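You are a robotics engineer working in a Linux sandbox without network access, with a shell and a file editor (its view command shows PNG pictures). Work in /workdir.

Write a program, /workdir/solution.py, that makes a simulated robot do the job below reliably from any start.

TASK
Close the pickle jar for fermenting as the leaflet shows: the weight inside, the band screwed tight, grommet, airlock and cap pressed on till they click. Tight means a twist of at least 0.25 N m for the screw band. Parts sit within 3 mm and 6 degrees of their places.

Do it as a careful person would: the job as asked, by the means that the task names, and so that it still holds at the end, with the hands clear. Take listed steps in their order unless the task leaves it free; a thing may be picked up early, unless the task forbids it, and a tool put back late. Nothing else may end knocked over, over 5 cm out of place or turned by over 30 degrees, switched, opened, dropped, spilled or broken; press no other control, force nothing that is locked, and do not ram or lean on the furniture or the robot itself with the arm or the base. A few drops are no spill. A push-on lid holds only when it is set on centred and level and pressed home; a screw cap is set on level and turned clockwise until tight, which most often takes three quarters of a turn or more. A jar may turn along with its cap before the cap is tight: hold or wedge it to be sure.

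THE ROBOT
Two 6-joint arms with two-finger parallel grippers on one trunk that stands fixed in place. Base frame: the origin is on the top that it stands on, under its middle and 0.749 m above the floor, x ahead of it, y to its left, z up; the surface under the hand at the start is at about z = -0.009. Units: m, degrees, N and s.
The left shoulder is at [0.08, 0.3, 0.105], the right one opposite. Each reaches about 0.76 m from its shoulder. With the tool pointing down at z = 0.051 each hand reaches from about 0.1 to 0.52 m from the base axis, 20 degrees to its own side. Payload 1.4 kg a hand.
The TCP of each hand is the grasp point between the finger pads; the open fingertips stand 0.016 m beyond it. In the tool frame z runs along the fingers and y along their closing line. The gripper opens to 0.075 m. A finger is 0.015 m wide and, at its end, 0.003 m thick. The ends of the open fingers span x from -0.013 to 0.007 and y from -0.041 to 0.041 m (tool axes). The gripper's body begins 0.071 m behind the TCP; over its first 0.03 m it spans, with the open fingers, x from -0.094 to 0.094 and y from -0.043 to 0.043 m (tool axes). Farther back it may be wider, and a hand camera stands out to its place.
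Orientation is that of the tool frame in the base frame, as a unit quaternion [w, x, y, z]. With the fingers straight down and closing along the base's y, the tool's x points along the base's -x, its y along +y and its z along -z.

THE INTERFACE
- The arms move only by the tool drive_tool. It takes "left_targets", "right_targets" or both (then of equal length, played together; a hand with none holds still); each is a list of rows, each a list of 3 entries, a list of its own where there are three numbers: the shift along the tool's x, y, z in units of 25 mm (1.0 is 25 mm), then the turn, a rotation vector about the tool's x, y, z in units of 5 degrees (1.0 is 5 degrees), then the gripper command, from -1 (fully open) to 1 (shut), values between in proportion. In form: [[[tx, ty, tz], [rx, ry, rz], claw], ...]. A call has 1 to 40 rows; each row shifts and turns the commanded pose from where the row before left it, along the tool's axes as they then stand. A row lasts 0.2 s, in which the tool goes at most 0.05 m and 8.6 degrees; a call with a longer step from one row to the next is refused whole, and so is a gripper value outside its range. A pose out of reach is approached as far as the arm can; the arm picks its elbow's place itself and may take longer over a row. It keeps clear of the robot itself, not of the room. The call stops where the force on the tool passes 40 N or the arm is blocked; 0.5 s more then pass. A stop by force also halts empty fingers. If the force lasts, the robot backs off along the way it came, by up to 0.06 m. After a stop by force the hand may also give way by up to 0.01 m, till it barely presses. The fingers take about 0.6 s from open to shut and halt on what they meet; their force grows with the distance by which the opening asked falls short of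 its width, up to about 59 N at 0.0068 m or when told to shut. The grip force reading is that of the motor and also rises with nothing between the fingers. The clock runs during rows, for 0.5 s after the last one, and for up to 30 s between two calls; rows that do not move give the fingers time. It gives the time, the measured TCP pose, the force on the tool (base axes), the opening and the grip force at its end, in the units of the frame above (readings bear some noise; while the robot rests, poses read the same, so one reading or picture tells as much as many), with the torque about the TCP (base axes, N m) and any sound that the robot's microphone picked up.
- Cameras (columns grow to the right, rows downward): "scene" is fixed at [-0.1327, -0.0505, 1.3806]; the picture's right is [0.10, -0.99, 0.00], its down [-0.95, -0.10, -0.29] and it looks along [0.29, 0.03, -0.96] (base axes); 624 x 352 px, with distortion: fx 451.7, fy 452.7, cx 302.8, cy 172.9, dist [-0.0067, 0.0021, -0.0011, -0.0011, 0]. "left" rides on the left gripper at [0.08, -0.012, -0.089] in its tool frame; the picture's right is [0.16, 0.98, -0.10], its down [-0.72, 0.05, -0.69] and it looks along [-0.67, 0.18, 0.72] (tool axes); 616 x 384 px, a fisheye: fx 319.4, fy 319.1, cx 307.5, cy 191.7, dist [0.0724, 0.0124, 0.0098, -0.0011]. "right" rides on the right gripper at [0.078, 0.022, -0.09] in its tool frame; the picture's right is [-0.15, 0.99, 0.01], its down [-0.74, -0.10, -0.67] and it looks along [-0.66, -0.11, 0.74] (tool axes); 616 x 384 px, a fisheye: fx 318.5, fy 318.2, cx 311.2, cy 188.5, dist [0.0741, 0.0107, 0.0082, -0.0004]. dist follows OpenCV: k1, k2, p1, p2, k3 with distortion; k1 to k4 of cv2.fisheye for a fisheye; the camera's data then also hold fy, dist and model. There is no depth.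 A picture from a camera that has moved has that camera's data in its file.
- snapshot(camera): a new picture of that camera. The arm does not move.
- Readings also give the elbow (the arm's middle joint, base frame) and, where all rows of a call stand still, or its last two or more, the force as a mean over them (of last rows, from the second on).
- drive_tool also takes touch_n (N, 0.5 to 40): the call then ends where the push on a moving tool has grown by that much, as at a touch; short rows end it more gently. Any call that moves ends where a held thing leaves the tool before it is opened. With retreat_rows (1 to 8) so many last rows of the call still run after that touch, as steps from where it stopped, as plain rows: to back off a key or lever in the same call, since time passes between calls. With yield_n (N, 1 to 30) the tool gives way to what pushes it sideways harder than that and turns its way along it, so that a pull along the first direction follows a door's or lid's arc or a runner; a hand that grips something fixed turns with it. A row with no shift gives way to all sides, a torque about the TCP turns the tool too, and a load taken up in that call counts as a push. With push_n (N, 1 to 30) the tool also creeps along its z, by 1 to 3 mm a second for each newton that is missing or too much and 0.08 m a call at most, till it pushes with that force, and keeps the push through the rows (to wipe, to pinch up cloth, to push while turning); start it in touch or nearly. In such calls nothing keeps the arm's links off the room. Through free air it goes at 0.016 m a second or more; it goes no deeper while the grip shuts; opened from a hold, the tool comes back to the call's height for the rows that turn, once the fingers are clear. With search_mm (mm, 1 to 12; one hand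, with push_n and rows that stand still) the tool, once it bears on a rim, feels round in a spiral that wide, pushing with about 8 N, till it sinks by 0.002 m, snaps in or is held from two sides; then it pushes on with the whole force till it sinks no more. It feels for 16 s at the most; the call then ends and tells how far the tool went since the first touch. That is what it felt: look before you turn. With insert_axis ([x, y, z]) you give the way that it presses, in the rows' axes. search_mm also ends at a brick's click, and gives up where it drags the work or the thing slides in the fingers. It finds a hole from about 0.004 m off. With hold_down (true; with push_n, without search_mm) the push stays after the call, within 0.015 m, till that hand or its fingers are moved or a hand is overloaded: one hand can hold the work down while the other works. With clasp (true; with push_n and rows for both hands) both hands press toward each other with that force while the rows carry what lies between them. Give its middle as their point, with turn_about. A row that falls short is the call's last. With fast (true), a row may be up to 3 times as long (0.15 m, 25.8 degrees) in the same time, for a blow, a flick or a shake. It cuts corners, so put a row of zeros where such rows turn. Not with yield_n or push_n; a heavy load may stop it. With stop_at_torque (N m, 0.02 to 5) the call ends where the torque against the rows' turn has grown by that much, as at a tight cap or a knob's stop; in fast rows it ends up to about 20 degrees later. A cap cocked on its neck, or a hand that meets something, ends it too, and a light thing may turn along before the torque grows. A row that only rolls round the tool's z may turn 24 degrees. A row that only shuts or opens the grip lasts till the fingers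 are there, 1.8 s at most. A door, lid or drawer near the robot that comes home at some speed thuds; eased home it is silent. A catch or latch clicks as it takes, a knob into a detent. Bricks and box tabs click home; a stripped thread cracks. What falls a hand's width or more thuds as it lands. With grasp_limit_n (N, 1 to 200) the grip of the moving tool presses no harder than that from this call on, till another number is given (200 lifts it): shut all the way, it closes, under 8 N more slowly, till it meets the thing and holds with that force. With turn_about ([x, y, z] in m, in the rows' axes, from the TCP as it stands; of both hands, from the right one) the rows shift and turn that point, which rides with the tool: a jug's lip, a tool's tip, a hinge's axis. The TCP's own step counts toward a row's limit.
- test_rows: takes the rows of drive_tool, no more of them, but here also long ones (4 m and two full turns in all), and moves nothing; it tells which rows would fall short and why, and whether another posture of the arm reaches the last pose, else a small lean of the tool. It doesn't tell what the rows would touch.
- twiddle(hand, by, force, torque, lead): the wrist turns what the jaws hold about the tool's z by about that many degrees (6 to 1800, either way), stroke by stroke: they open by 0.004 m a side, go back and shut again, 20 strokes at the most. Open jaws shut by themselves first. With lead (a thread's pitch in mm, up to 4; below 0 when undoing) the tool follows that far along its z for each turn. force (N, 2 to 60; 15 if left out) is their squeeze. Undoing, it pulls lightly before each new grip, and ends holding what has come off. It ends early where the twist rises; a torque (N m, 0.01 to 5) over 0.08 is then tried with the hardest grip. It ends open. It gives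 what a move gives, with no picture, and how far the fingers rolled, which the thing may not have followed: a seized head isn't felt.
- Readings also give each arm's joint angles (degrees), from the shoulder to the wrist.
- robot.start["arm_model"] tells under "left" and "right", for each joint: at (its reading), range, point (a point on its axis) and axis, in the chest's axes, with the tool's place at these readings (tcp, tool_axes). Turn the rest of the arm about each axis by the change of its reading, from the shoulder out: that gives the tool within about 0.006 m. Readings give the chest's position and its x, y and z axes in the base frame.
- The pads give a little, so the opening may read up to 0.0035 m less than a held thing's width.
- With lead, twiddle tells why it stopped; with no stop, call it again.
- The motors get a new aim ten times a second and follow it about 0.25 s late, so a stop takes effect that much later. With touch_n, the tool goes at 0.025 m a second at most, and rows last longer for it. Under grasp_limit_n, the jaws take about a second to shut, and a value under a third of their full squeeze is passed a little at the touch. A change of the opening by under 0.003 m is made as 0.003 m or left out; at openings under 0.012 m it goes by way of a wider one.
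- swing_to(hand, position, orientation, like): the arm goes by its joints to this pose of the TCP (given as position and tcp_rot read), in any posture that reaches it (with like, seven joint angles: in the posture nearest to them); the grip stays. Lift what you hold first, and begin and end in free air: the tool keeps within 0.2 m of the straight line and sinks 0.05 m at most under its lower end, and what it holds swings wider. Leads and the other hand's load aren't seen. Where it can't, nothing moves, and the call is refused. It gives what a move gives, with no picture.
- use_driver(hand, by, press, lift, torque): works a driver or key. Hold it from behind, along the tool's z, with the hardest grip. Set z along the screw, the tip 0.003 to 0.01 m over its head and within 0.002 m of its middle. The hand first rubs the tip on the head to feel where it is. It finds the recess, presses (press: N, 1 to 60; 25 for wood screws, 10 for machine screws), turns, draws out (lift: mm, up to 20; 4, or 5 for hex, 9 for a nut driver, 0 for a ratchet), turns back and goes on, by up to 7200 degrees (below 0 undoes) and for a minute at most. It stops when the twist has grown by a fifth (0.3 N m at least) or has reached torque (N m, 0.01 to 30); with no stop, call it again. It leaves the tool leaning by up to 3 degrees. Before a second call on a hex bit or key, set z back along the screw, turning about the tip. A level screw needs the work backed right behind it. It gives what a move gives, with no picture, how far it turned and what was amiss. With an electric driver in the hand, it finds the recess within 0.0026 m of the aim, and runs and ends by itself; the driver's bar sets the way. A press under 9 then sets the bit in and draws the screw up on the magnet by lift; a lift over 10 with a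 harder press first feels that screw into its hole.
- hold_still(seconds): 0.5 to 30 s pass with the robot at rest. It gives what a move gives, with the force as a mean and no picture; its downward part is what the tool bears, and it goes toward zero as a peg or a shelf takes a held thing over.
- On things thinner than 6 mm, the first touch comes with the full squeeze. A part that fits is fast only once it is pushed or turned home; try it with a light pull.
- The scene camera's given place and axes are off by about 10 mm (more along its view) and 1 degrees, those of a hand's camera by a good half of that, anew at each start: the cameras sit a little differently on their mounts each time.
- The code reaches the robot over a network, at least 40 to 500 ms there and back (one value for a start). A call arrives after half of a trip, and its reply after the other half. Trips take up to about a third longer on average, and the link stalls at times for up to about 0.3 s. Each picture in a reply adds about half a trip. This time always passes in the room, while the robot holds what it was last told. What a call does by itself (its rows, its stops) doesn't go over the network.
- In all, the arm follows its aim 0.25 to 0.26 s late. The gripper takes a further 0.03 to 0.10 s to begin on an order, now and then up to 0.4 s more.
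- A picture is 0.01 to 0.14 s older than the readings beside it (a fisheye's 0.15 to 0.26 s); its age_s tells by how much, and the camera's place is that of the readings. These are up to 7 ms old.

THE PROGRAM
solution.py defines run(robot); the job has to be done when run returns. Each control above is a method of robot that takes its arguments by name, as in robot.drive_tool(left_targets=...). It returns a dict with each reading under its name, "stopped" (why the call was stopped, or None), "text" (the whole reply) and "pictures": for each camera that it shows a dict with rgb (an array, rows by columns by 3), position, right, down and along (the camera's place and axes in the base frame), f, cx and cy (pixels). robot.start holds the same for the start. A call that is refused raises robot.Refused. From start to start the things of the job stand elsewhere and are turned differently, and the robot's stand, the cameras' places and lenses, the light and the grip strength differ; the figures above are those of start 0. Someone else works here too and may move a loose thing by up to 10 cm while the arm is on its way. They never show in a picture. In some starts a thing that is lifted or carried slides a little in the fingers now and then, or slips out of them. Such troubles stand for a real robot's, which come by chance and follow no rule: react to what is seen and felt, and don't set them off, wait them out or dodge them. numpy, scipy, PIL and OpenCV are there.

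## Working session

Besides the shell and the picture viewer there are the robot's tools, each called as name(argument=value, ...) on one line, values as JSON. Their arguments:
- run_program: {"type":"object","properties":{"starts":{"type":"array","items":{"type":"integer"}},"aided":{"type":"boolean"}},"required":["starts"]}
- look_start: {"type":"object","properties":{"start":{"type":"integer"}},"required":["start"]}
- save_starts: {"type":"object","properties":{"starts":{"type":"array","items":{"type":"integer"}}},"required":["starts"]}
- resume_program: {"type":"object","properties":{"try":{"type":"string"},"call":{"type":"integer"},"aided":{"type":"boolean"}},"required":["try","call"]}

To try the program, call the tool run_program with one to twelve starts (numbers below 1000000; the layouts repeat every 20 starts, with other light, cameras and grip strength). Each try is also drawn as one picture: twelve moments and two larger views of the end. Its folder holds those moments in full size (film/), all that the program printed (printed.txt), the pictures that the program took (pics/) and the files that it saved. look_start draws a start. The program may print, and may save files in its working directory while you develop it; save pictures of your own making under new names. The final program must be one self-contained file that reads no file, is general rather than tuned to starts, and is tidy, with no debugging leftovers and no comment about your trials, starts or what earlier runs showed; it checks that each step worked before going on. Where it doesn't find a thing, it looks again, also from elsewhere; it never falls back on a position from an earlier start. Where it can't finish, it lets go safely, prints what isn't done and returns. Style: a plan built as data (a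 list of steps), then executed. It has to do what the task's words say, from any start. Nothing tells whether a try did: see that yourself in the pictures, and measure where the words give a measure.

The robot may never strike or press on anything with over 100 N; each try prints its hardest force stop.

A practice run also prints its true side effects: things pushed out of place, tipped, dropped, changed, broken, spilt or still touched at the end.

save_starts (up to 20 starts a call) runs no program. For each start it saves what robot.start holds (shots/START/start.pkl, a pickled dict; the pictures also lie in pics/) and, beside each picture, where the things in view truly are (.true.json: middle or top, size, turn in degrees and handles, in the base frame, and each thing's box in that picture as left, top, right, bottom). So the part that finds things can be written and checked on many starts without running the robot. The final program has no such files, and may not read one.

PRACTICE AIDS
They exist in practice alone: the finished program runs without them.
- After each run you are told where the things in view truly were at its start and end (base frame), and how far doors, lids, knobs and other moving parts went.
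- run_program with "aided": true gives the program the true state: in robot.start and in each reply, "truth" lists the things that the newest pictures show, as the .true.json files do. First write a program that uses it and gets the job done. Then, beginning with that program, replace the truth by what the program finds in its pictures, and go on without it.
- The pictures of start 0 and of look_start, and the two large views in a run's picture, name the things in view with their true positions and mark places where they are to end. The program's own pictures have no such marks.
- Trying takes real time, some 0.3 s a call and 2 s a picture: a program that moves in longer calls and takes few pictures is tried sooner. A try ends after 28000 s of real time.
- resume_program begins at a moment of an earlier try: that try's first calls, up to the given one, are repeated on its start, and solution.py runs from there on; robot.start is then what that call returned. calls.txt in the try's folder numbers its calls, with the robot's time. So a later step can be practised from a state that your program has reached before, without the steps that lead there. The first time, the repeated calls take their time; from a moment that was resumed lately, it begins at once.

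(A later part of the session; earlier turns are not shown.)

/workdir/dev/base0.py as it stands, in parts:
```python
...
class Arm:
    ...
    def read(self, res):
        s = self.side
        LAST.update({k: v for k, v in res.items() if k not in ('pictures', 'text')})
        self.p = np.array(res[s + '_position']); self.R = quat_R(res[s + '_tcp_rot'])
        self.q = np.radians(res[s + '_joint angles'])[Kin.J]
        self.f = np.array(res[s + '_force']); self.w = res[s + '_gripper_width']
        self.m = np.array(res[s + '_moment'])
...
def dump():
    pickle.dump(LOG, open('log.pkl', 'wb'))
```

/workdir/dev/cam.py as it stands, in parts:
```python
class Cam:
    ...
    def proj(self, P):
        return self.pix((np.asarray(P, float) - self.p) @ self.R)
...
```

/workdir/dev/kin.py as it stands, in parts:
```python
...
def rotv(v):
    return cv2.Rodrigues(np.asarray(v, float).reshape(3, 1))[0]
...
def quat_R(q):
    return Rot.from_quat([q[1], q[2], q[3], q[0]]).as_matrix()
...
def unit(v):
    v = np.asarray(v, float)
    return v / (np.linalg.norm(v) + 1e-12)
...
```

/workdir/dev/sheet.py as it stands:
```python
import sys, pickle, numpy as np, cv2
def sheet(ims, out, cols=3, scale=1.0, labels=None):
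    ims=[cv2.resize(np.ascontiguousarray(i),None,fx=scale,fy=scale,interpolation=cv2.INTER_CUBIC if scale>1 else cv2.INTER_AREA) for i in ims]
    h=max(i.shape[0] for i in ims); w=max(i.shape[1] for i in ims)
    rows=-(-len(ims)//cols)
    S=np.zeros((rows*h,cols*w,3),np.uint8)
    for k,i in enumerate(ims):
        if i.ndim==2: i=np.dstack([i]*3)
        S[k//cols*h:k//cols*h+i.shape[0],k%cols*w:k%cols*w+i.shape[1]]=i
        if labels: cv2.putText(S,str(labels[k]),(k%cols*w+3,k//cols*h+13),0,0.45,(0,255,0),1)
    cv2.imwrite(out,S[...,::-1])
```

View /workdir/v/a.png

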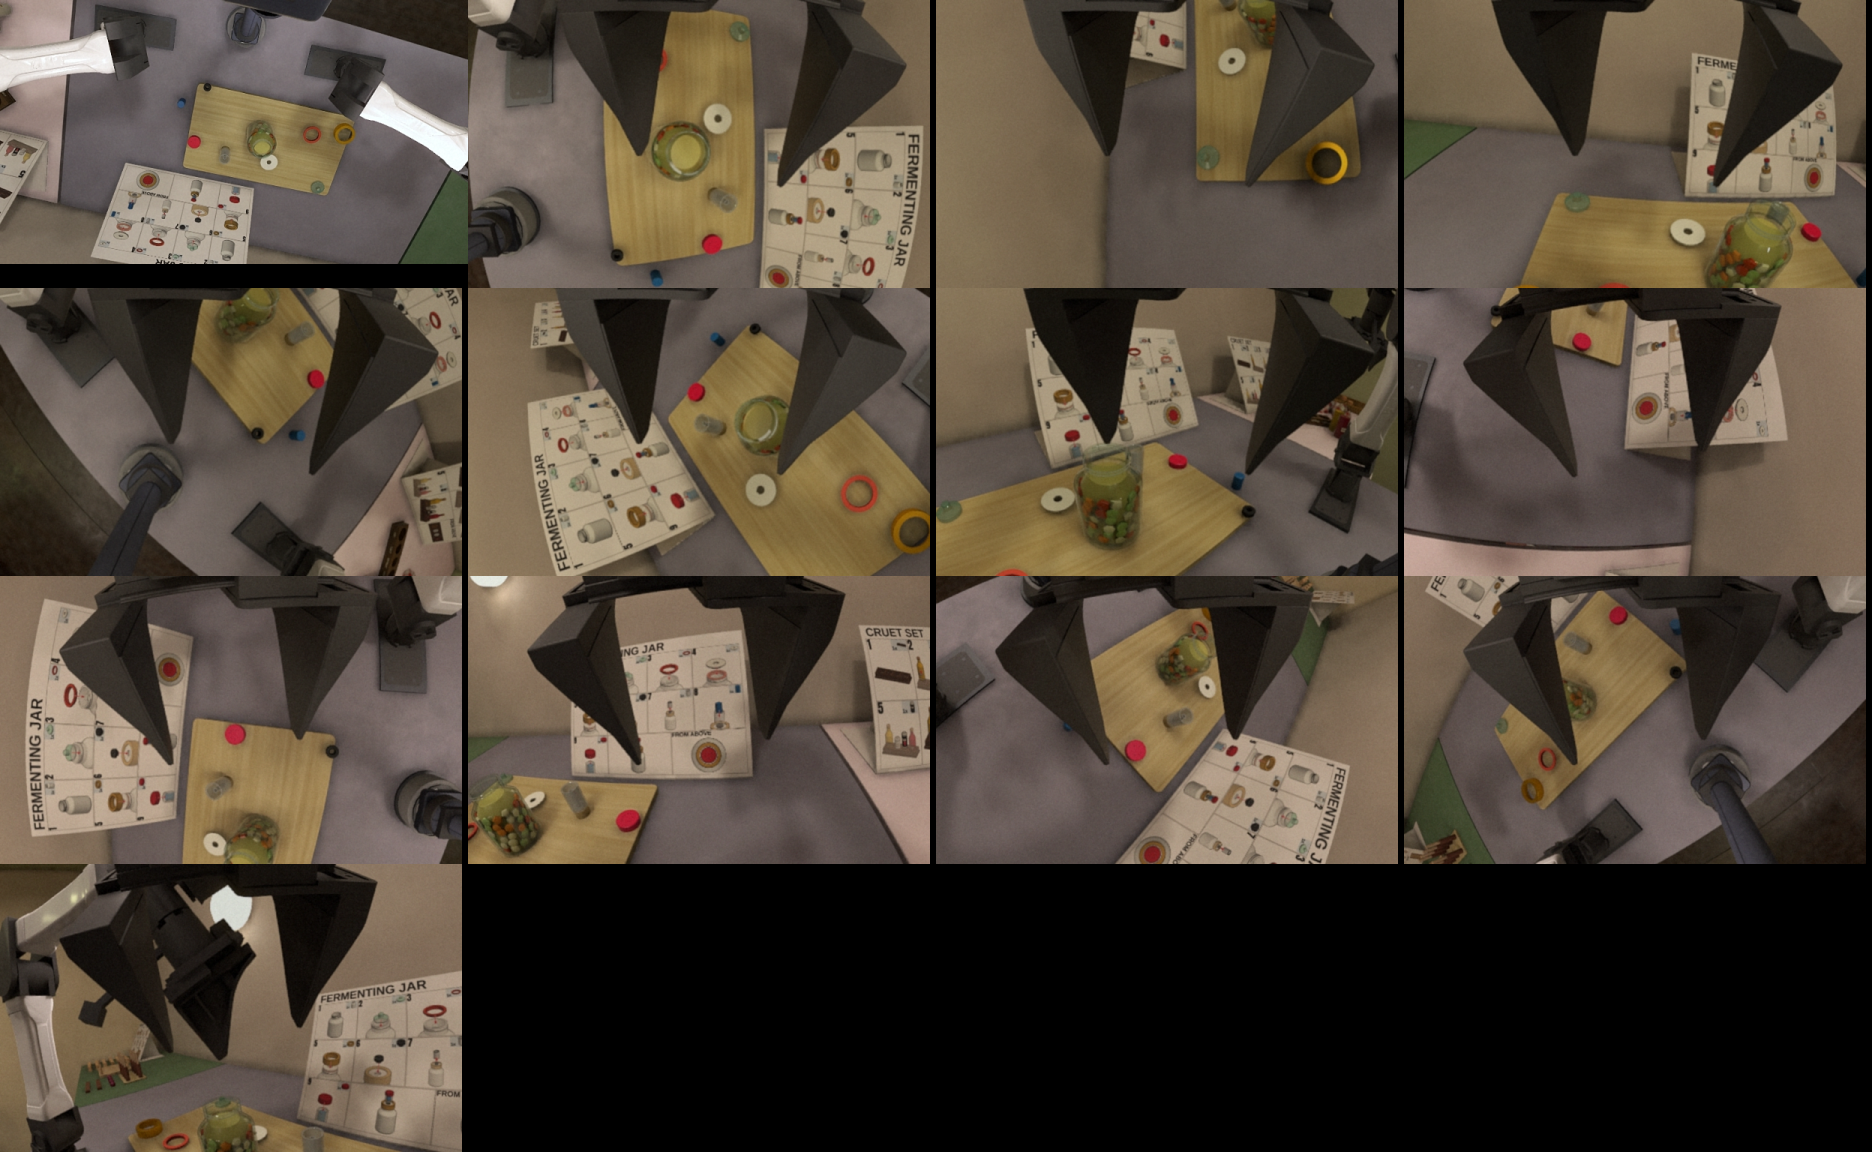

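```bash
cd /workdir/dev && grep -h -o "{.*" ../runs/004_start*/printed.txt | cut -c1-330 | head; cat > t_zoom.py <<'EOF'
from kin import *
exec(open('cam.py').read())
from sheet import *
ims=[];lab=[]
for name in ('airlock', 'airlock cap', 'sealing ring', 'grommet', 'airlock float', 'glass weight', 'screw band', 'vented lid', 'pickle jar'):
    n=0
    for s in (3,8,2,10,1):
        L=pickle.load(open(f'../runs/004_start{s}/log.pkl','rb'))
        ls=[l for l in L if l['tag']==name]
        if not ls or n>=2: continue
        l=ls[n%len(ls)];n+=1
        c=Cam(l['pictures'][l['cam']]);t=[t for t in l['truth'] if t['name']==name][0]
        ce=np.array(t['centre']); sz=max(t['size'])
        if name=='pickle jar': ce[2]+=0.045; sz=0.07
        u=c.proj(ce); h=(sz/2+0.01)/np.linalg.norm(ce-c.p)*c.f[0]*1.1
        k=155/h
        im=cv2.warpAffine(c.rgb,np.array([[-k,0,155+k*u[0]],[0,-k,155+k*u[1]]]),(310,310),flags=cv2.INTER_CUBIC)
        im=(255*(im/np.percentile(im,99.5)).clip(0,1)**0.7).astype(np.uint8)
        ims.append(im);lab.append(f'{s} {name}')
sheet(ims,'../v/a.png',6,1,lab)
EOF
python3 t_zoom.py
```

```text
{'left hand out of reach, approached as far as the arm can': "row 4 (row 4: the arm would meet the robot's body; short by 0.013 m and 0.0 degrees)"}
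{'left hand out of reach, approached as far as the arm can': "row 4 (row 4: the arm would meet the robot's body; short by 0.03 m and 1.0 degrees)"}
{'left hand out of reach, approached as far as the arm can': "row 4 (row 4: the arm would meet the robot's body; short by 0.016 m and 1.0 degrees)"}
```

View /workdir/v/a.png

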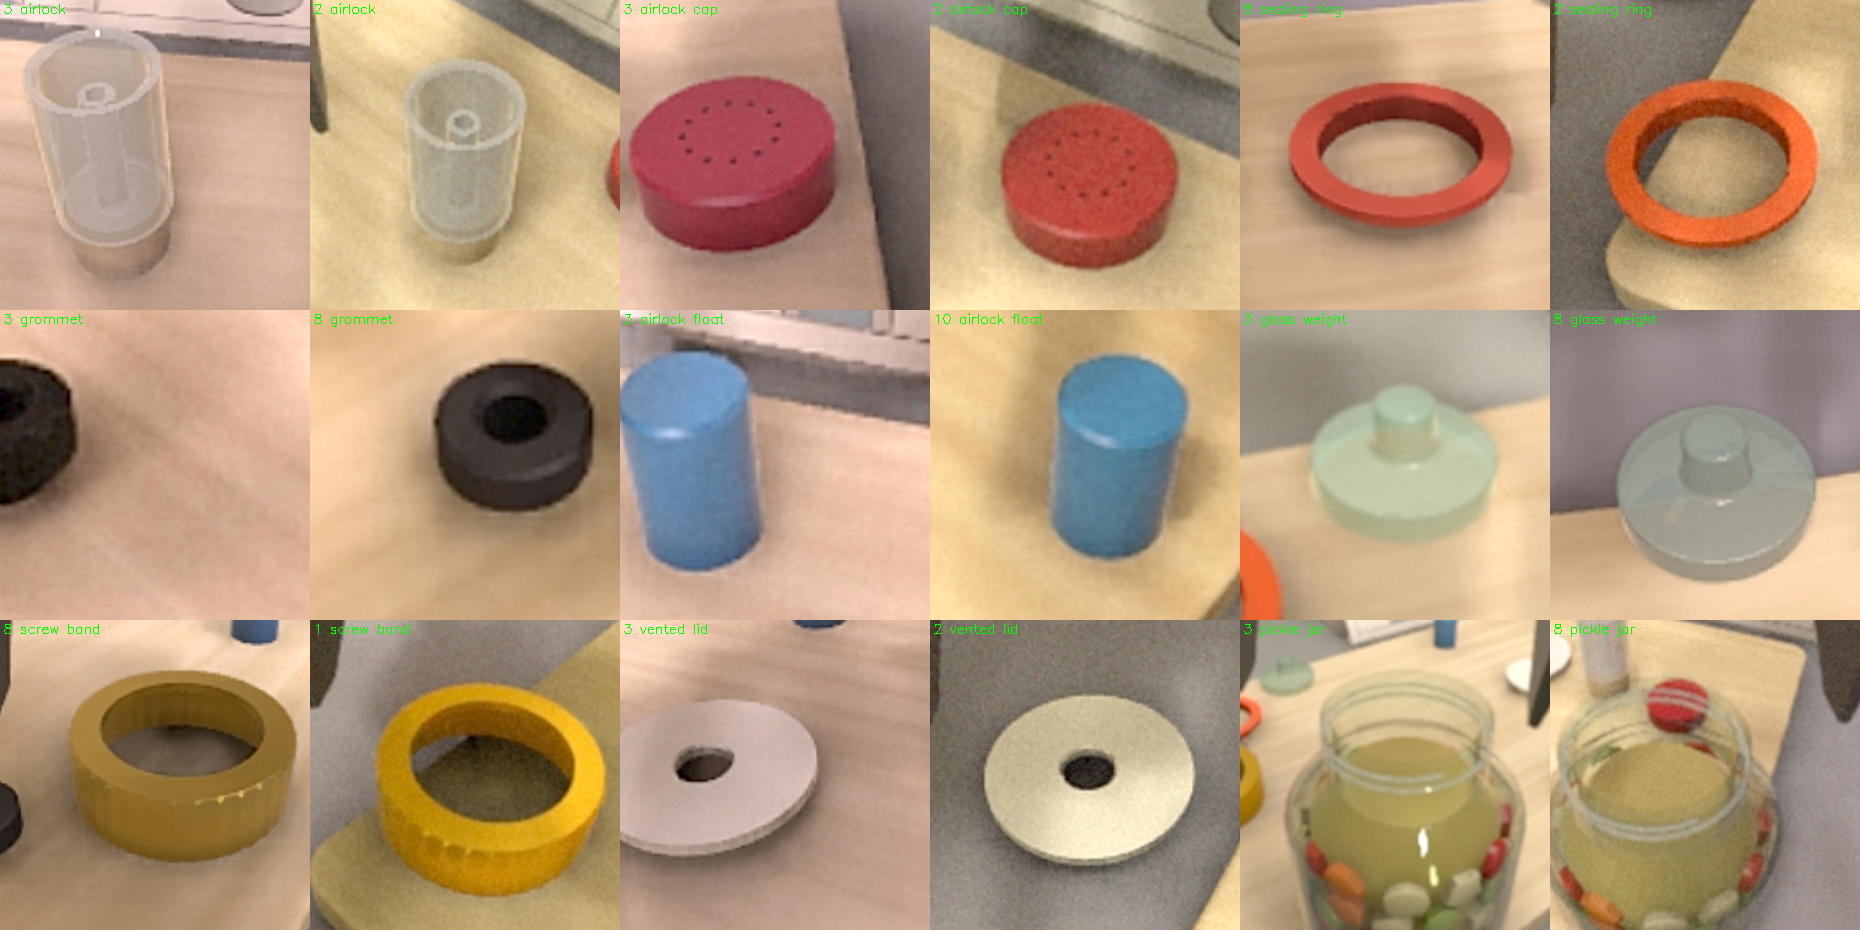

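```bash
cd /workdir/dev && cat > fit0.py <<'EOF'
from kin import *
exec(open('cam.py').read())
UP=np.array([0,0,1.0])
def frame(a):
    a = unit(a)
    x = unit(np.cross([0, 1, 0] if abs(a[1]) < 0.9 else [1, 0, 0], a))
    return np.array([x, np.cross(a, x), a]).T
class Shape:
    def __init__(self, profile, rims, walls, clear=False):
        self.profile = np.array(profile, float); self.rims = np.array(rims, float); self.walls = np.array(walls, float).reshape(-1,4)
        self.solid = np.zeros((1400, 450), np.uint8)
        if not clear:
            cv2.fillPoly(self.solid, [np.round(self.profile * 10 + [0, 10]).astype(np.int32)], 1)
            self.solid = cv2.erode(self.solid, np.ones((3, 3), np.uint8))
    def hides(self, P, eye, c, a):
        d = eye - P; d /= np.linalg.norm(d, axis=1)[:, None]
        X = (P - c)[:, None] + d[:, None] * np.arange(0.0004, 0.07, 0.0006)[:, None]
        z = X @ a; r = np.sqrt(np.maximum((X * X).sum(-1) - z * z, 0))
        return self.solid[np.clip(np.round(z * 1e4 + 10), 0, 1399).astype(int), np.minimum(np.round(r * 1e4), 449).astype(int)].any(1)
    def edges(self, cam, c, a, gap=3.0):
        F = frame(a); e = (cam.p - c) @ F * 1e3
        step = gap * np.linalg.norm(e - [0, 0, self.rims[0, 1]]) / cam.f[0]
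        P, T, I = [], [], []
        for i, (r, z) in enumerate(self.rims):
            t = np.linspace(0, 2 * np.pi, int(np.clip(2 * np.pi * r / step, 12, 150)), endpoint=False)
            P.append(np.c_[r * np.cos(t), r * np.sin(t), z + 0 * t]); T.append(np.c_[-np.sin(t), np.cos(t), 0 * t]); I.append(i + 0 * t)
        for i, (r0, z0, r1, z1) in enumerate(self.walls):
            k = (r0 + (r1 - r0) * (e[2] - z0) / (z1 - z0)) / np.hypot(e[0], e[1])
            if abs(k) < 1:
                n = max(1, int(np.hypot(r1 - r0, z1 - z0) / step)); s = (np.arange(n) + 0.5)[:, None] / n
                for t in np.arctan2(e[1], e[0]) + np.arccos(k) * np.array([1, -1]):
                    A, B = np.array([r0 * np.cos(t), r0 * np.sin(t), z0]), np.array([r1 * np.cos(t), r1 * np.sin(t), z1])
                    P.append(A + s * (B - A)); T.append(unit(B - A) + 0 * s); I.append(100 + i + 0 * s[:, 0])
        P, T, I = np.vstack(P) @ F.T / 1e3 + c, np.vstack(T) @ F.T, np.concatenate(I).astype(int)
        v = ~self.hides(P, cam.p, c, a)
        return P[v], T[v], I[v]
SH = {
 'ring': Shape([(19.5,0),(22,0),(22,5),(26.5,5),(26.5,8),(19.5,8)], [(26.5,8),(19.5,8),(26.5,5),(19.5,0),(22,0)], [(26.5,5,26.5,8),(22,0,22,5)]),
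 'lid': Shape([(6.7,6),(16,6),(16,0),(18.5,0),(18.5,6),(26.7,6),(26.7,9),(6.7,9)], [(26.7,9),(6.7,9),(26.7,6),(6.7,6),(18.5,0)], [(26.7,6,26.7,9),(18.5,0,18.5,6)]),
 'band': Shape([(28,0),(30.7,0),(30.7,20),(22.5,20),(22.5,17.5),(28,17.5)], [(30.7,20),(22.5,20),(30.7,0),(28,0)], [(30.7,0,30.7,20)]),
 'grommet': Shape([(4.5,0),(6.5,0),(6.5,6),(10.7,6),(10.7,14),(4.5,14)], [(10.7,14),(10.7,6),(6.5,0),(4.5,14)], [(10.7,6,10.7,14),(6.5,0,6.5,6)]),
 'float': Shape([(0,0),(10.5,0),(10.5,30),(0,30)], [(10.5,30),(10.5,0)], [(10.5,0,10.5,30)]),
 'cap': Shape([(0,0),(19.5,0),(19.5,12),(0,12)], [(19.5,12),(19.5,0)], [(19.5,0,19.5,12)]),
 'weight': Shape([(0,0),(21.5,0),(21.5,10),(7,10),(7,23),(0,23)], [(21.5,10),(21.5,0),(7,23),(7,10)], [(21.5,0,21.5,10),(7,10,7,23)]),
 'airlock': Shape([(0,13),(16,13),(16,59),(0,59)], [(16,59),(13.3,59),(16,13)], [(16,13,16,59)]),
 'jar': Shape([(0,0),(39,0),(39,80),(22.5,100),(0,100)], [(26,124),(23.5,124),(22.5,100)], [(26,106,26,124),(42,8,42,80),(39,80,22.5,100)]),
}
NAMES={'pickle jar':'jar','glass weight':'weight','sealing ring':'ring','vented lid':'lid','airlock float':'float','screw band':'band','grommet':'grommet','airlock':'airlock','airlock cap':'cap','pickling board':'board','pickling leaflet':'leaflet'}
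def prep(cam):
    cam.im = cv2.GaussianBlur(cam.rgb.astype(np.float32), (0, 0), 0.6)
    return cam
def normals(cam, P, T):
    u = cam.proj(P); t = cam.proj(P + 1e-4 * T) - u
    t /= np.linalg.norm(t, axis=1)[:, None] + 1e-12
    return u, t, np.c_[-t[:, 1], t[:, 0]]
def measure(cam, P, T, reach):
    u, t, n = normals(cam, P, T)
    s = np.arange(-reach - 1.5, reach + 1.6, 0.5)
    prof = 0
    for k in (-1.5, 0, 1.5):
        X = (u[:, None] + k * t[:, None] + s[:, None] * n[:, None]).astype(np.float32)
        prof = prof + cv2.remap(cam.im, X[..., 0], X[..., 1], cv2.INTER_CUBIC, borderMode=cv2.BORDER_REPLICATE) / 3
    g = np.linalg.norm(prof[:, 2:] - prof[:, :-2], axis=2); s = s[2:-2]
    mid = g[:, 1:-1]
    peak = (mid >= g[:, :-2]) & (mid > g[:, 2:])
    val = peak * mid / (mid + 10) * np.exp(-0.5 * (s / (0.7 * reach)) ** 2)
    j = val.argmax(1); i = np.arange(len(j))
    a, b, c = g[i, j], g[i, j + 1], g[i, j + 2]
    off = s[j] + 0.25 * np.clip((a - c) / np.minimum(a - 2 * b + c, -1e-6), -1, 1)
    h, w = cam.im.shape[:2]
    inside = (u > 3).all(1) & (u < [w - 4, h - 4]).all(1)
    return u, n, off, (val[i, j] > 0) * inside * b * b / (b * b + 25), inside
def draw(im, cam, P, col=(0, 255, 255), k=1):
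    for u in cam.proj(P):
        if abs(u).max() < 2000: cv2.circle(im, tuple((((u + 0.5) * k - 0.5) * 16).astype(int)), 10, col, -1, cv2.LINE_AA, 4)
def board_edges(c, yaw, z, L=0.48, W=0.28):
    R = rotv([0, 0, np.radians(yaw)]); P, T = [], []
    for sg in (1, -1):
        for x in np.arange(-L / 2 + 0.02, L / 2 - 0.019, 0.008): P.append([x, sg * W / 2, 0]); T.append([-sg, 0, 0])
        for y in np.arange(-W / 2 + 0.02, W / 2 - 0.019, 0.008): P.append([sg * L / 2, y, 0]); T.append([0, sg, 0])
    return np.array(P) @ R.T + [c[0], c[1], z], np.array(T) @ R.T
EOF
cat > t_fing.py <<'EOF'
from fit0 import *
from sheet import *
# rectify the fingers onto their pad planes, averaged over starts
out=[]
for h in ('left','right'):
  for sg in (1,-1):
    acc=[]
    for s in range(40):
        st=pickle.load(open(f'../shots/{s}/start.pkl','rb'))
        c=Cam(st['pictures'][h]); R=quat_R(st[h+'_tcp_rot']); p=np.array(st[h+'_position'])
        x,z=np.meshgrid(np.arange(-60,30,0.25),np.arange(-80,40,0.25))
        P=np.stack([x,0*x+sg*37.5,z],-1)/1e3@R.T+p
        u=c.proj(P).astype(np.float32)
        acc.append(cv2.remap(c.rgb,u[...,0],u[...,1],cv2.INTER_CUBIC))
    for im in (np.median(acc,0),acc[8]):
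        im=(255*(im/160).clip(0,1)**0.6).astype(np.uint8)
        im[::40,::4]=(0,255,0); im[::4,::40]=(0,255,0); cv2.circle(im,(240,320),3,(255,0,0),-1)
        out.append(im)
sheet(out[::2]+out[1::2],'../v/a.png',4)
EOF
python3 t_fing.py
```

```text
(no output)
```

View /workdir/v/a.png

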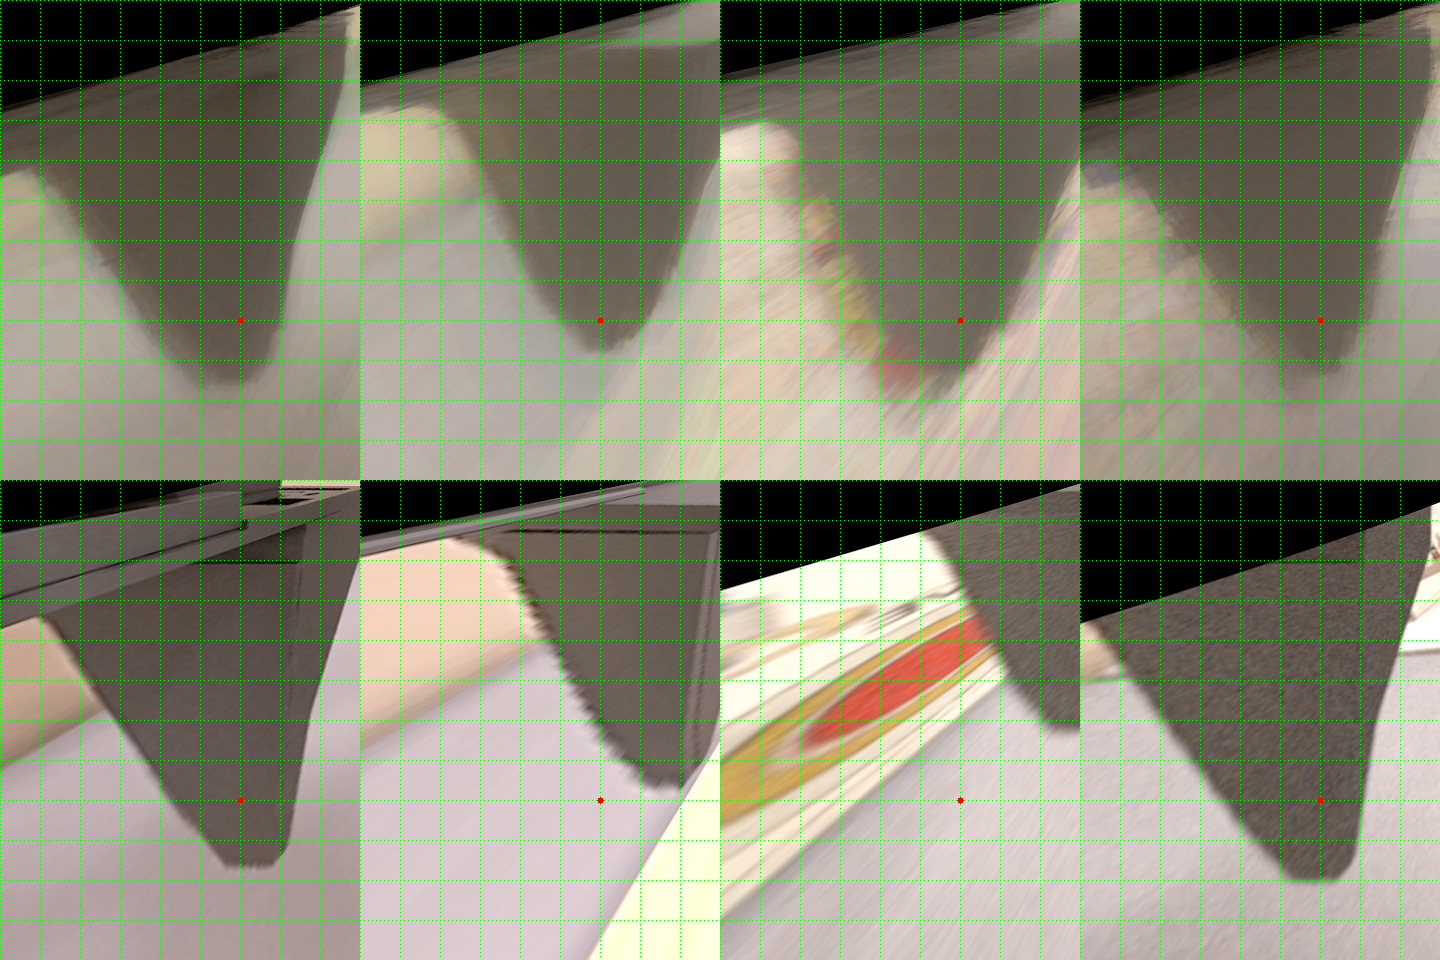

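```bash
cd /workdir/dev && python3 -c "
from sheet import *
L=pickle.load(open('../runs/004_start8/log.pkl','rb'))
a=[l for l in L if l['tag']=='survey'][0]['pictures']['left']['rgb']
b=[l for l in L if l['tag']=='fingers'][2]['pictures']['left']['rgb']
ims=[]
for im in (a,b):
    im=im[60:,:]
    im=cv2.resize(im,None,fx=2.5,fy=2.5,interpolation=cv2.INTER_CUBIC)
    im=(255*(im/110).clip(0,1)**0.8).astype(np.uint8)
    ims.append(im)
sheet(ims,'../v/a.png',1)
"
```

```text
(no output)
```

View /workdir/v/a.png

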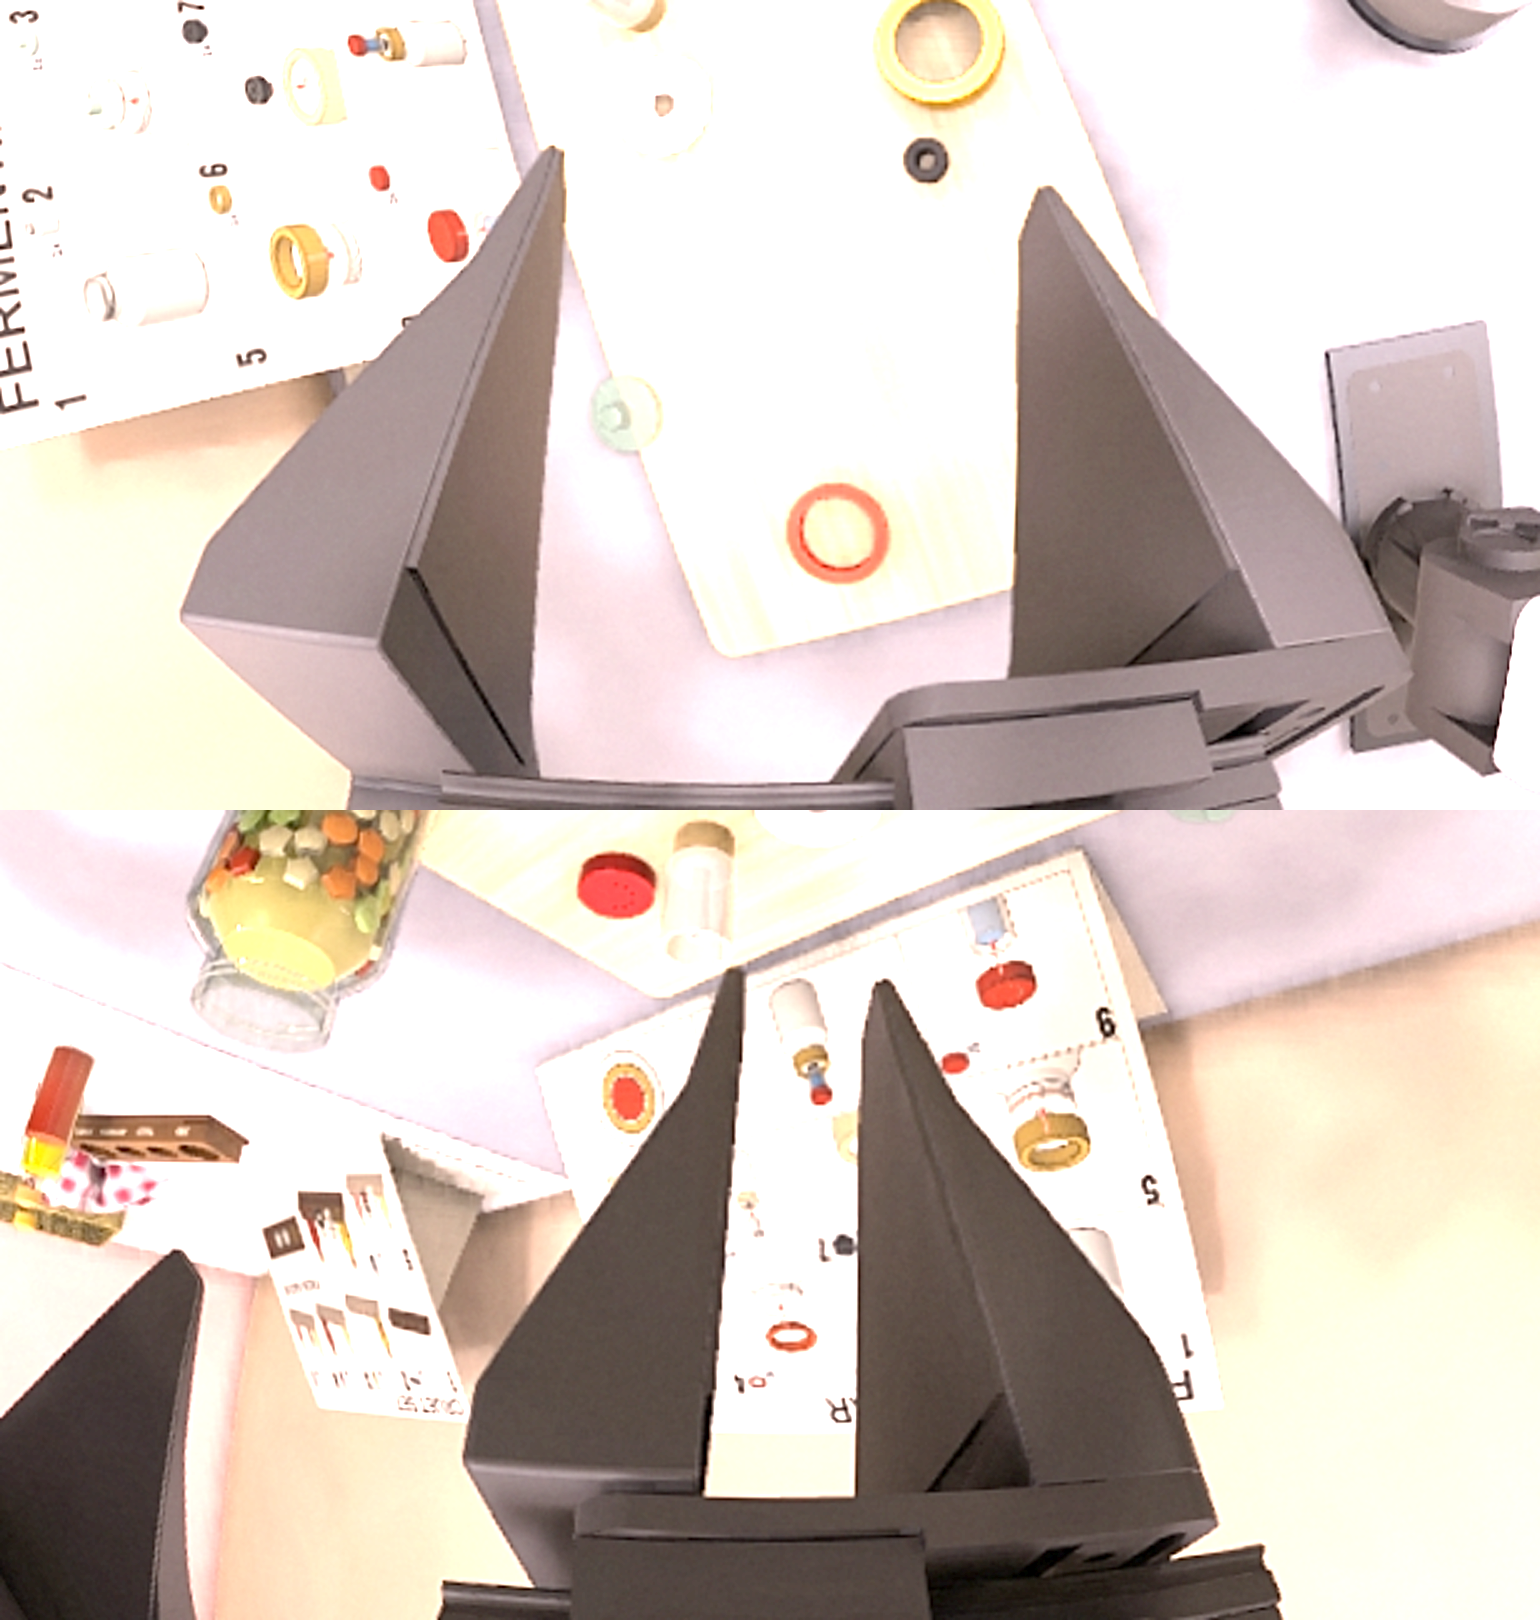

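```bash
cd /workdir/dev && cat > t_fing2.py <<'EOF'
from fit0 import *
from sheet import *
from scipy.optimize import least_squares
V=np.array([(5,0,16),(-10,0,16),(-46,0,-32),(5,2.5,16),(7,8,-8),(12,27,-55),(14,28,-67)],float)
E=[(1,2,14),(0,1,4),(3,4,8),(4,5,18),(5,6,4),(0,3,1)]
def pts(V,w):
    P,T,I=[],[],[]
    for sg in (1,-1):
        W=V*[1,sg,1]+[0,sg*w/2,0]
        for k,(i,j,n) in enumerate(E):
            s=(np.arange(n)[:,None]+1)/(n+1)
            P.append(W[i]+s*(W[j]-W[i]));T.append(unit(W[j]-W[i])*sg*(-1 if k<2 else 1)+0*s);I+= [k]*n
    return np.vstack(P)/1e3,np.vstack(T),np.array(I)
cams=[]
def add(pic,rd,h):
    c=prep(Cam(pic)); R=quat_R(rd[h+'_tcp_rot']); p=np.array(rd[h+'_position'])
    c.p0=(c.p-p)@R; c.R0=R.T@c.R; c.p,c.R=c.p0.copy(),c.R0.copy(); c.w=rd[h+'_gripper_width']*1e3; c.h=h
    cams.append(c)
for s in range(40):
    st=pickle.load(open(f'../shots/{s}/start.pkl','rb'))
    for h in ('left','right'): add(st['pictures'][h],st,h)
def setx(c,x): c.p=c.p0+c.R0@x[:3]/1e3; c.R=c.R0@rotv(np.radians(x[3:]))
def init(c):
    setx(c,np.zeros(6))
    P,T,I=pts(V,c.w); u,t,n=normals(c,P,T)
    g=np.log(cv2.GaussianBlur(c.im.max(2),(0,0),1.2)+10)
    G=np.stack(np.meshgrid(np.arange(-12,12.1,.7),np.arange(-12,12.1,.7),np.arange(-20,21,2.)),-1).reshape(-1,3)
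    U=c.proj(P[None]-(G@c.R0.T/1e3)[:,None])
    def at(U): return g[np.clip(U[...,1].round().astype(int),0,383),np.clip(U[...,0].round().astype(int),0,615)]
    sc=np.tanh((at(U+2.5*n)-at(U-2.5*n))*3).mean(1)
    return np.r_[G[sc.argmax()],0,0,0],sc.max(),sc.min()
X=[]
for rep in range(2):
  X=np.array([init(c)[0] for c in cams]); print(init(cams[0]))
  for it,reach in enumerate((10,8,6,4,3,2,2)):
    n=len(cams); H=np.zeros((6*n+21,6*n+21)); b=np.zeros(6*n+21); rs=[]
    for k,c in enumerate(cams):
        setx(c,X[k]); P,T,I=pts(V,c.w); u,nn,off,wt,ins=measure(c,P,T,reach)
        wt=wt/(1+(off/(0.25*reach))**2)/0.5**2
        J=[]
        for j in range(6):
            x=X[k].copy();x[j]+=.01;setx(c,x);J.append(((c.proj(P)-u)*nn).sum(1)/.01)
        setx(c,X[k])
        for j in range(21):
            v=V.copy();v.flat[j]+=.01;J.append(((c.proj(pts(v,c.w)[0])-u)*nn).sum(1)/.01)
        J=np.array(J).T; idx=np.r_[6*k+np.arange(6),6*n+np.arange(21)]
        H[np.ix_(idx,idx)]+=J.T@(J*wt[:,None]); b[idx]+=J.T@(wt*off)
        pr=1/np.array([3,3,5,.4,.4,.4])**2
        H[idx[:6],idx[:6]]+=pr; b[idx[:6]]-=pr*X[k]; rs.append(np.median(abs(off)))
    d=np.full(21,0.01); d[[1,8]]=1e9
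    H[6*n+np.arange(21),6*n+np.arange(21)]+=d
    dx=np.linalg.solve(H,b); X+=dx[:6*n].reshape(n,6); V=V+dx[6*n:].reshape(7,3)
  print(V.round(2).tolist(),np.round(np.percentile(rs,[50,90,100]),2))
for h in (0,1): print(X[h::2].mean(0).round(2),X[h::2].std(0).round(2),abs(X[h::2]).max(0).round(1))
ims=[]
for k in np.argsort(rs)[[0,-1]]:
    c=cams[k];setx(c,X[k]);im=c.rgb.copy();draw(im,c,pts(V,c.w)[0]);ims.append(im)
sheet(ims,'../v/a.png',2)
EOF
time python3 t_fing2.py
```

```text
(array([-11.3,  -2.9,  18. ,   0. ,   0. ,   0. ]), np.float32(0.063737735), np.float32(-0.5973368))
[[5.65, -0.0, 12.26], [-13.03, -0.27, 9.24], [-41.62, -0.97, -32.0], [1.57, 5.4, 6.35], [5.87, 3.9, -7.97], [12.42, 24.84, -60.75], [13.93, 25.39, -69.57]] [0.64 0.85 0.99]
(array([-6.4,  3.4, 14. ,  0. ,  0. ,  0. ]), np.float32(0.11151167), np.float32(-0.5794979))
[[3.08, -0.0, 7.09], [-11.6, -1.31, 1.61], [-34.44, -2.08, -32.0], [1.45, 4.78, 2.88], [3.66, 2.71, -13.42], [14.79, 22.57, -67.94], [13.94, 22.56, -70.83]] [0.61 0.75 0.95]
[-5.41 -1.04  5.3  -0.03 -0.24  0.02] [ 6.02  3.66 11.86  0.48  0.23  0.33] [10.9  7.3 25.4  1.4  0.7  0.8]
[ 2.02 -0.07 -8.09  0.08  0.05  0.09] [ 6.3   5.01 13.56  0.6   0.35  0.59] [12.  11.6 24.9  2.   1.   1.6]
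real	0m40.241s
user	0m35.203s
sys	0m5.188s
```

View /workdir/v/a.png

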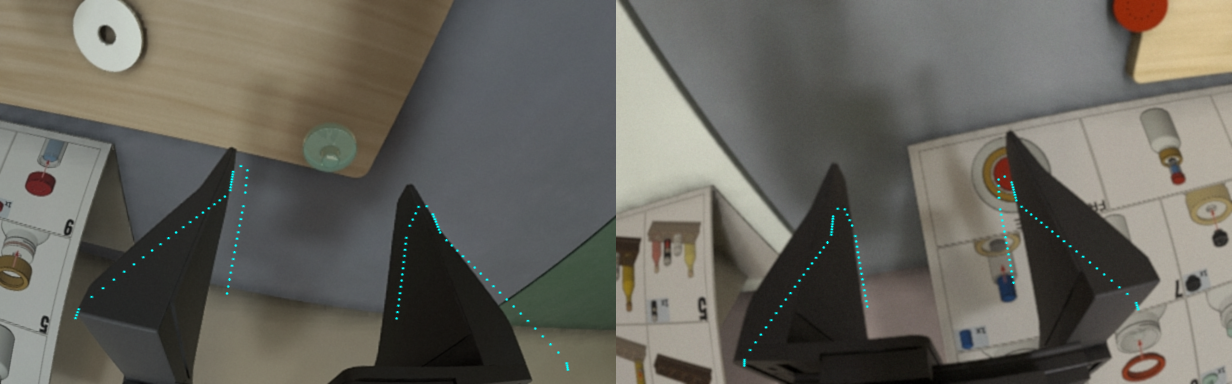

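```bash
cd /workdir/dev && sed -i 's/(-1 if k<2 else 1)/(1 if k<2 else -1)/; s/for rep in range(2)/for rep in range(3)/' t_fing2.py && cat >> t_fing2.py <<'EOF'
pickle.dump((V,X),open('fing.pkl','wb'))
EOF
time python3 t_fing2.py
```

```text
(array([ 8.3, -0.1,  6. ,  0. ,  0. ,  0. ]), np.float32(0.5973368), np.float32(-0.063737735))
[[8.25, -0.0, 16.47], [-5.74, -1.08, 12.23], [-45.17, 1.21, -32.0], [7.1, 0.92, 19.14], [7.2, 6.62, -13.08], [7.7, 32.76, -76.81], [13.12, 25.16, -63.95]] [0.17 0.23 0.42]
(array([8.3, 3.4, 6. , 0. , 0. , 0. ]), np.float32(0.73594594), np.float32(-0.07228612))
[[5.87, -0.0, 15.79], [-6.26, -0.62, 13.97], [-47.44, 1.73, -32.0], [6.22, 2.5, 14.5], [6.42, 7.02, -11.93], [5.85, 33.92, -75.51], [12.07, 25.74, -63.49]] [0.17 0.21 0.34]
(array([8.3, 4.8, 4. , 0. , 0. , 0. ]), np.float32(0.7744772), np.float32(-0.06911056))
[[6.37, -0.0, 15.8], [-6.21, -0.65, 13.9], [-47.21, 1.68, -32.0], [6.28, 2.47, 14.39], [6.47, 6.97, -11.91], [6.09, 33.08, -74.15], [11.62, 26.02, -62.97]] [0.17 0.22 0.29]
[ 1.06 -0.07  0.35  0.07  0.1   0.04] [3.57 2.89 5.49 0.26 0.23 0.28] [ 9.3  6.6 13.2  0.6  0.6  0.7]
[-0.17  0.25 -0.03 -0.07  0.13 -0.04] [3.33 3.34 8.4  0.34 0.26 0.36] [ 8.   8.4 14.3  0.8  0.6  0.8]
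real	1m1.104s
user	0m53.356s
sys	0m7.930s
```

View /workdir/v/a.png

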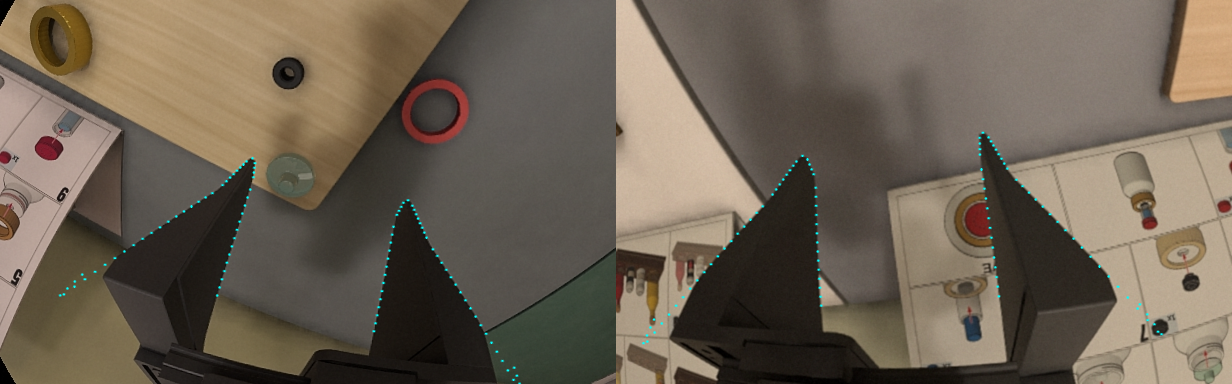

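```bash
cd /workdir/dev && python3 - <<'EOF'
s=open('t_fing2.py').read()
head=s[:s.index('X=[]')]
head=head.replace("E=[(1,2,14),(0,1,4),(3,4,8),(4,5,18),(5,6,4),(0,3,1)]","E=[(1,2,14),(0,1,4),(3,4,8),(4,5,18),(5,6,4),(0,3,1)]")
body='''
V,X=pickle.load(open('fing.pkl','rb'))
V[5]=(6.2,25.5,-56);V[6]=(8,26,-65)
for k,c in enumerate(cams): c.k=k
for s in (0,1,2,3,8,10):
    L=pickle.load(open(f'../runs/004_start{s}/log.pkl','rb'))
    for l in L:
        if l['tag']=='fingers' and l['read']['left_gripper_width']>0.01:
            for r in range(3): add(l['pictures']['left'],l['read'],'left'); cams[-1].k=2*s
for it,reach in enumerate((10,8,6,4,3,2,2,2,2,2)):
    n=80; H=np.zeros((6*n+21,6*n+21)); b=np.zeros(6*n+21); rs=[]
    for c in cams:
        k=c.k
        setx(c,X[k]); P,T,I=pts(V,c.w); u,nn,off,wt,ins=measure(c,P,T,reach)
        if c.w<55: wt=wt*(P[:,1]*c.p[1]<0)
        wt=wt/(1+(off/(0.25*reach))**2)/0.7**2
        J=[]
        for j in range(6):
            x=X[k].copy();x[j]+=.01;setx(c,x);J.append(((c.proj(P)-u)*nn).sum(1)/.01)
        setx(c,X[k])
        for j in range(21):
            v=V.copy();v.flat[j]+=.01;J.append(((c.proj(pts(v,c.w)[0])-u)*nn).sum(1)/.01)
        J=np.array(J).T; idx=np.r_[6*k+np.arange(6),6*n+np.arange(21)]
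        H[np.ix_(idx,idx)]+=J.T@(J*wt[:,None]); b[idx]+=J.T@(wt*off); rs.append(np.median(abs(off)))
    pr=np.tile(1/np.array([3,3,6,.5,.5,.5])**2,n)
    H[np.arange(6*n),np.arange(6*n)]+=pr; b[:6*n]-=pr*X.ravel()
    d=np.full(21,0.1); d[[8,20]]=1e9
    H[6*n+np.arange(21),6*n+np.arange(21)]+=d
    dx=np.linalg.solve(H,b); X+=dx[:6*n].reshape(n,6); V=V+dx[6*n:].reshape(7,3)
    if it>6: print(V.round(2).tolist(),np.round(np.percentile(rs,[50,90,100]),2))
for h in (0,1): print(X[h::2].mean(0).round(2),X[h::2].std(0).round(2),abs(X[h::2]).max(0).round(1))
print(np.round(rs[80::3],2))
pickle.dump((V,X),open('fing2.pkl','wb'))
ims=[]
for k in (16,17,80+4*9+6):
    c=cams[k];setx(c,X[c.k]);im=cv2.resize(c.rgb,None,fx=4,fy=4,interpolation=cv2.INTER_CUBIC);draw(im,c,pts(V,c.w)[0],k=4)
    for sg in (1,-1):
        draw(im,c,(V*[1,sg,1]+[0,sg*c.w/2,0])/1e3,(255,0,0),4)
        u=(c.proj(np.array([0,sg*c.w/2e3,0.005]))*4).astype(int); ims.append(im[u[1]-150:u[1]+200,u[0]-130:u[0]+130])
sheet(ims,'../v/a.png',6)
'''
open('t_fing3.py','w').write(head+body)
EOF
python3 t_fing3.py
```

```text
[[5.84, 0.59, 17.3], [-7.34, -0.09, 15.27], [-49.02, 2.17, -32.0], [5.41, 3.18, 14.88], [5.63, 7.64, -11.29], [5.73, 22.97, -48.29], [-5.1, 34.85, -65.0]] [0.14 0.34 0.52]
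[[5.85, 0.59, 17.31], [-7.35, -0.1, 15.26], [-49.02, 2.17, -32.0], [5.41, 3.19, 14.79], [5.62, 7.64, -11.28], [5.73, 22.98, -48.29], [-5.09, 34.8, -65.0]] [0.14 0.34 0.5 ]
[[5.84, 0.59, 17.32], [-7.36, -0.09, 15.26], [-49.02, 2.17, -32.0], [5.4, 3.17, 14.9], [5.62, 7.64, -11.28], [5.73, 22.98, -48.31], [-5.02, 34.7, -65.0]] [0.14 0.33 0.52]
[ 0.77 -0.11  0.12  0.07  0.13  0.01] [3.6  2.92 5.53 0.27 0.31 0.28] [ 9.1  6.7 13.2  0.6  0.9  0.7]
[ 0.09  0.23 -0.28 -0.07  0.12  0.  ] [3.34 3.35 8.52 0.36 0.27 0.36] [ 8.3  8.6 14.3  0.8  0.6  0.8]
[0.22 0.32 0.21 0.23 0.37 0.29 0.12 0.3  0.31 0.33 0.36 0.32 0.21 0.36
 0.14 0.2  0.22 0.26]
```

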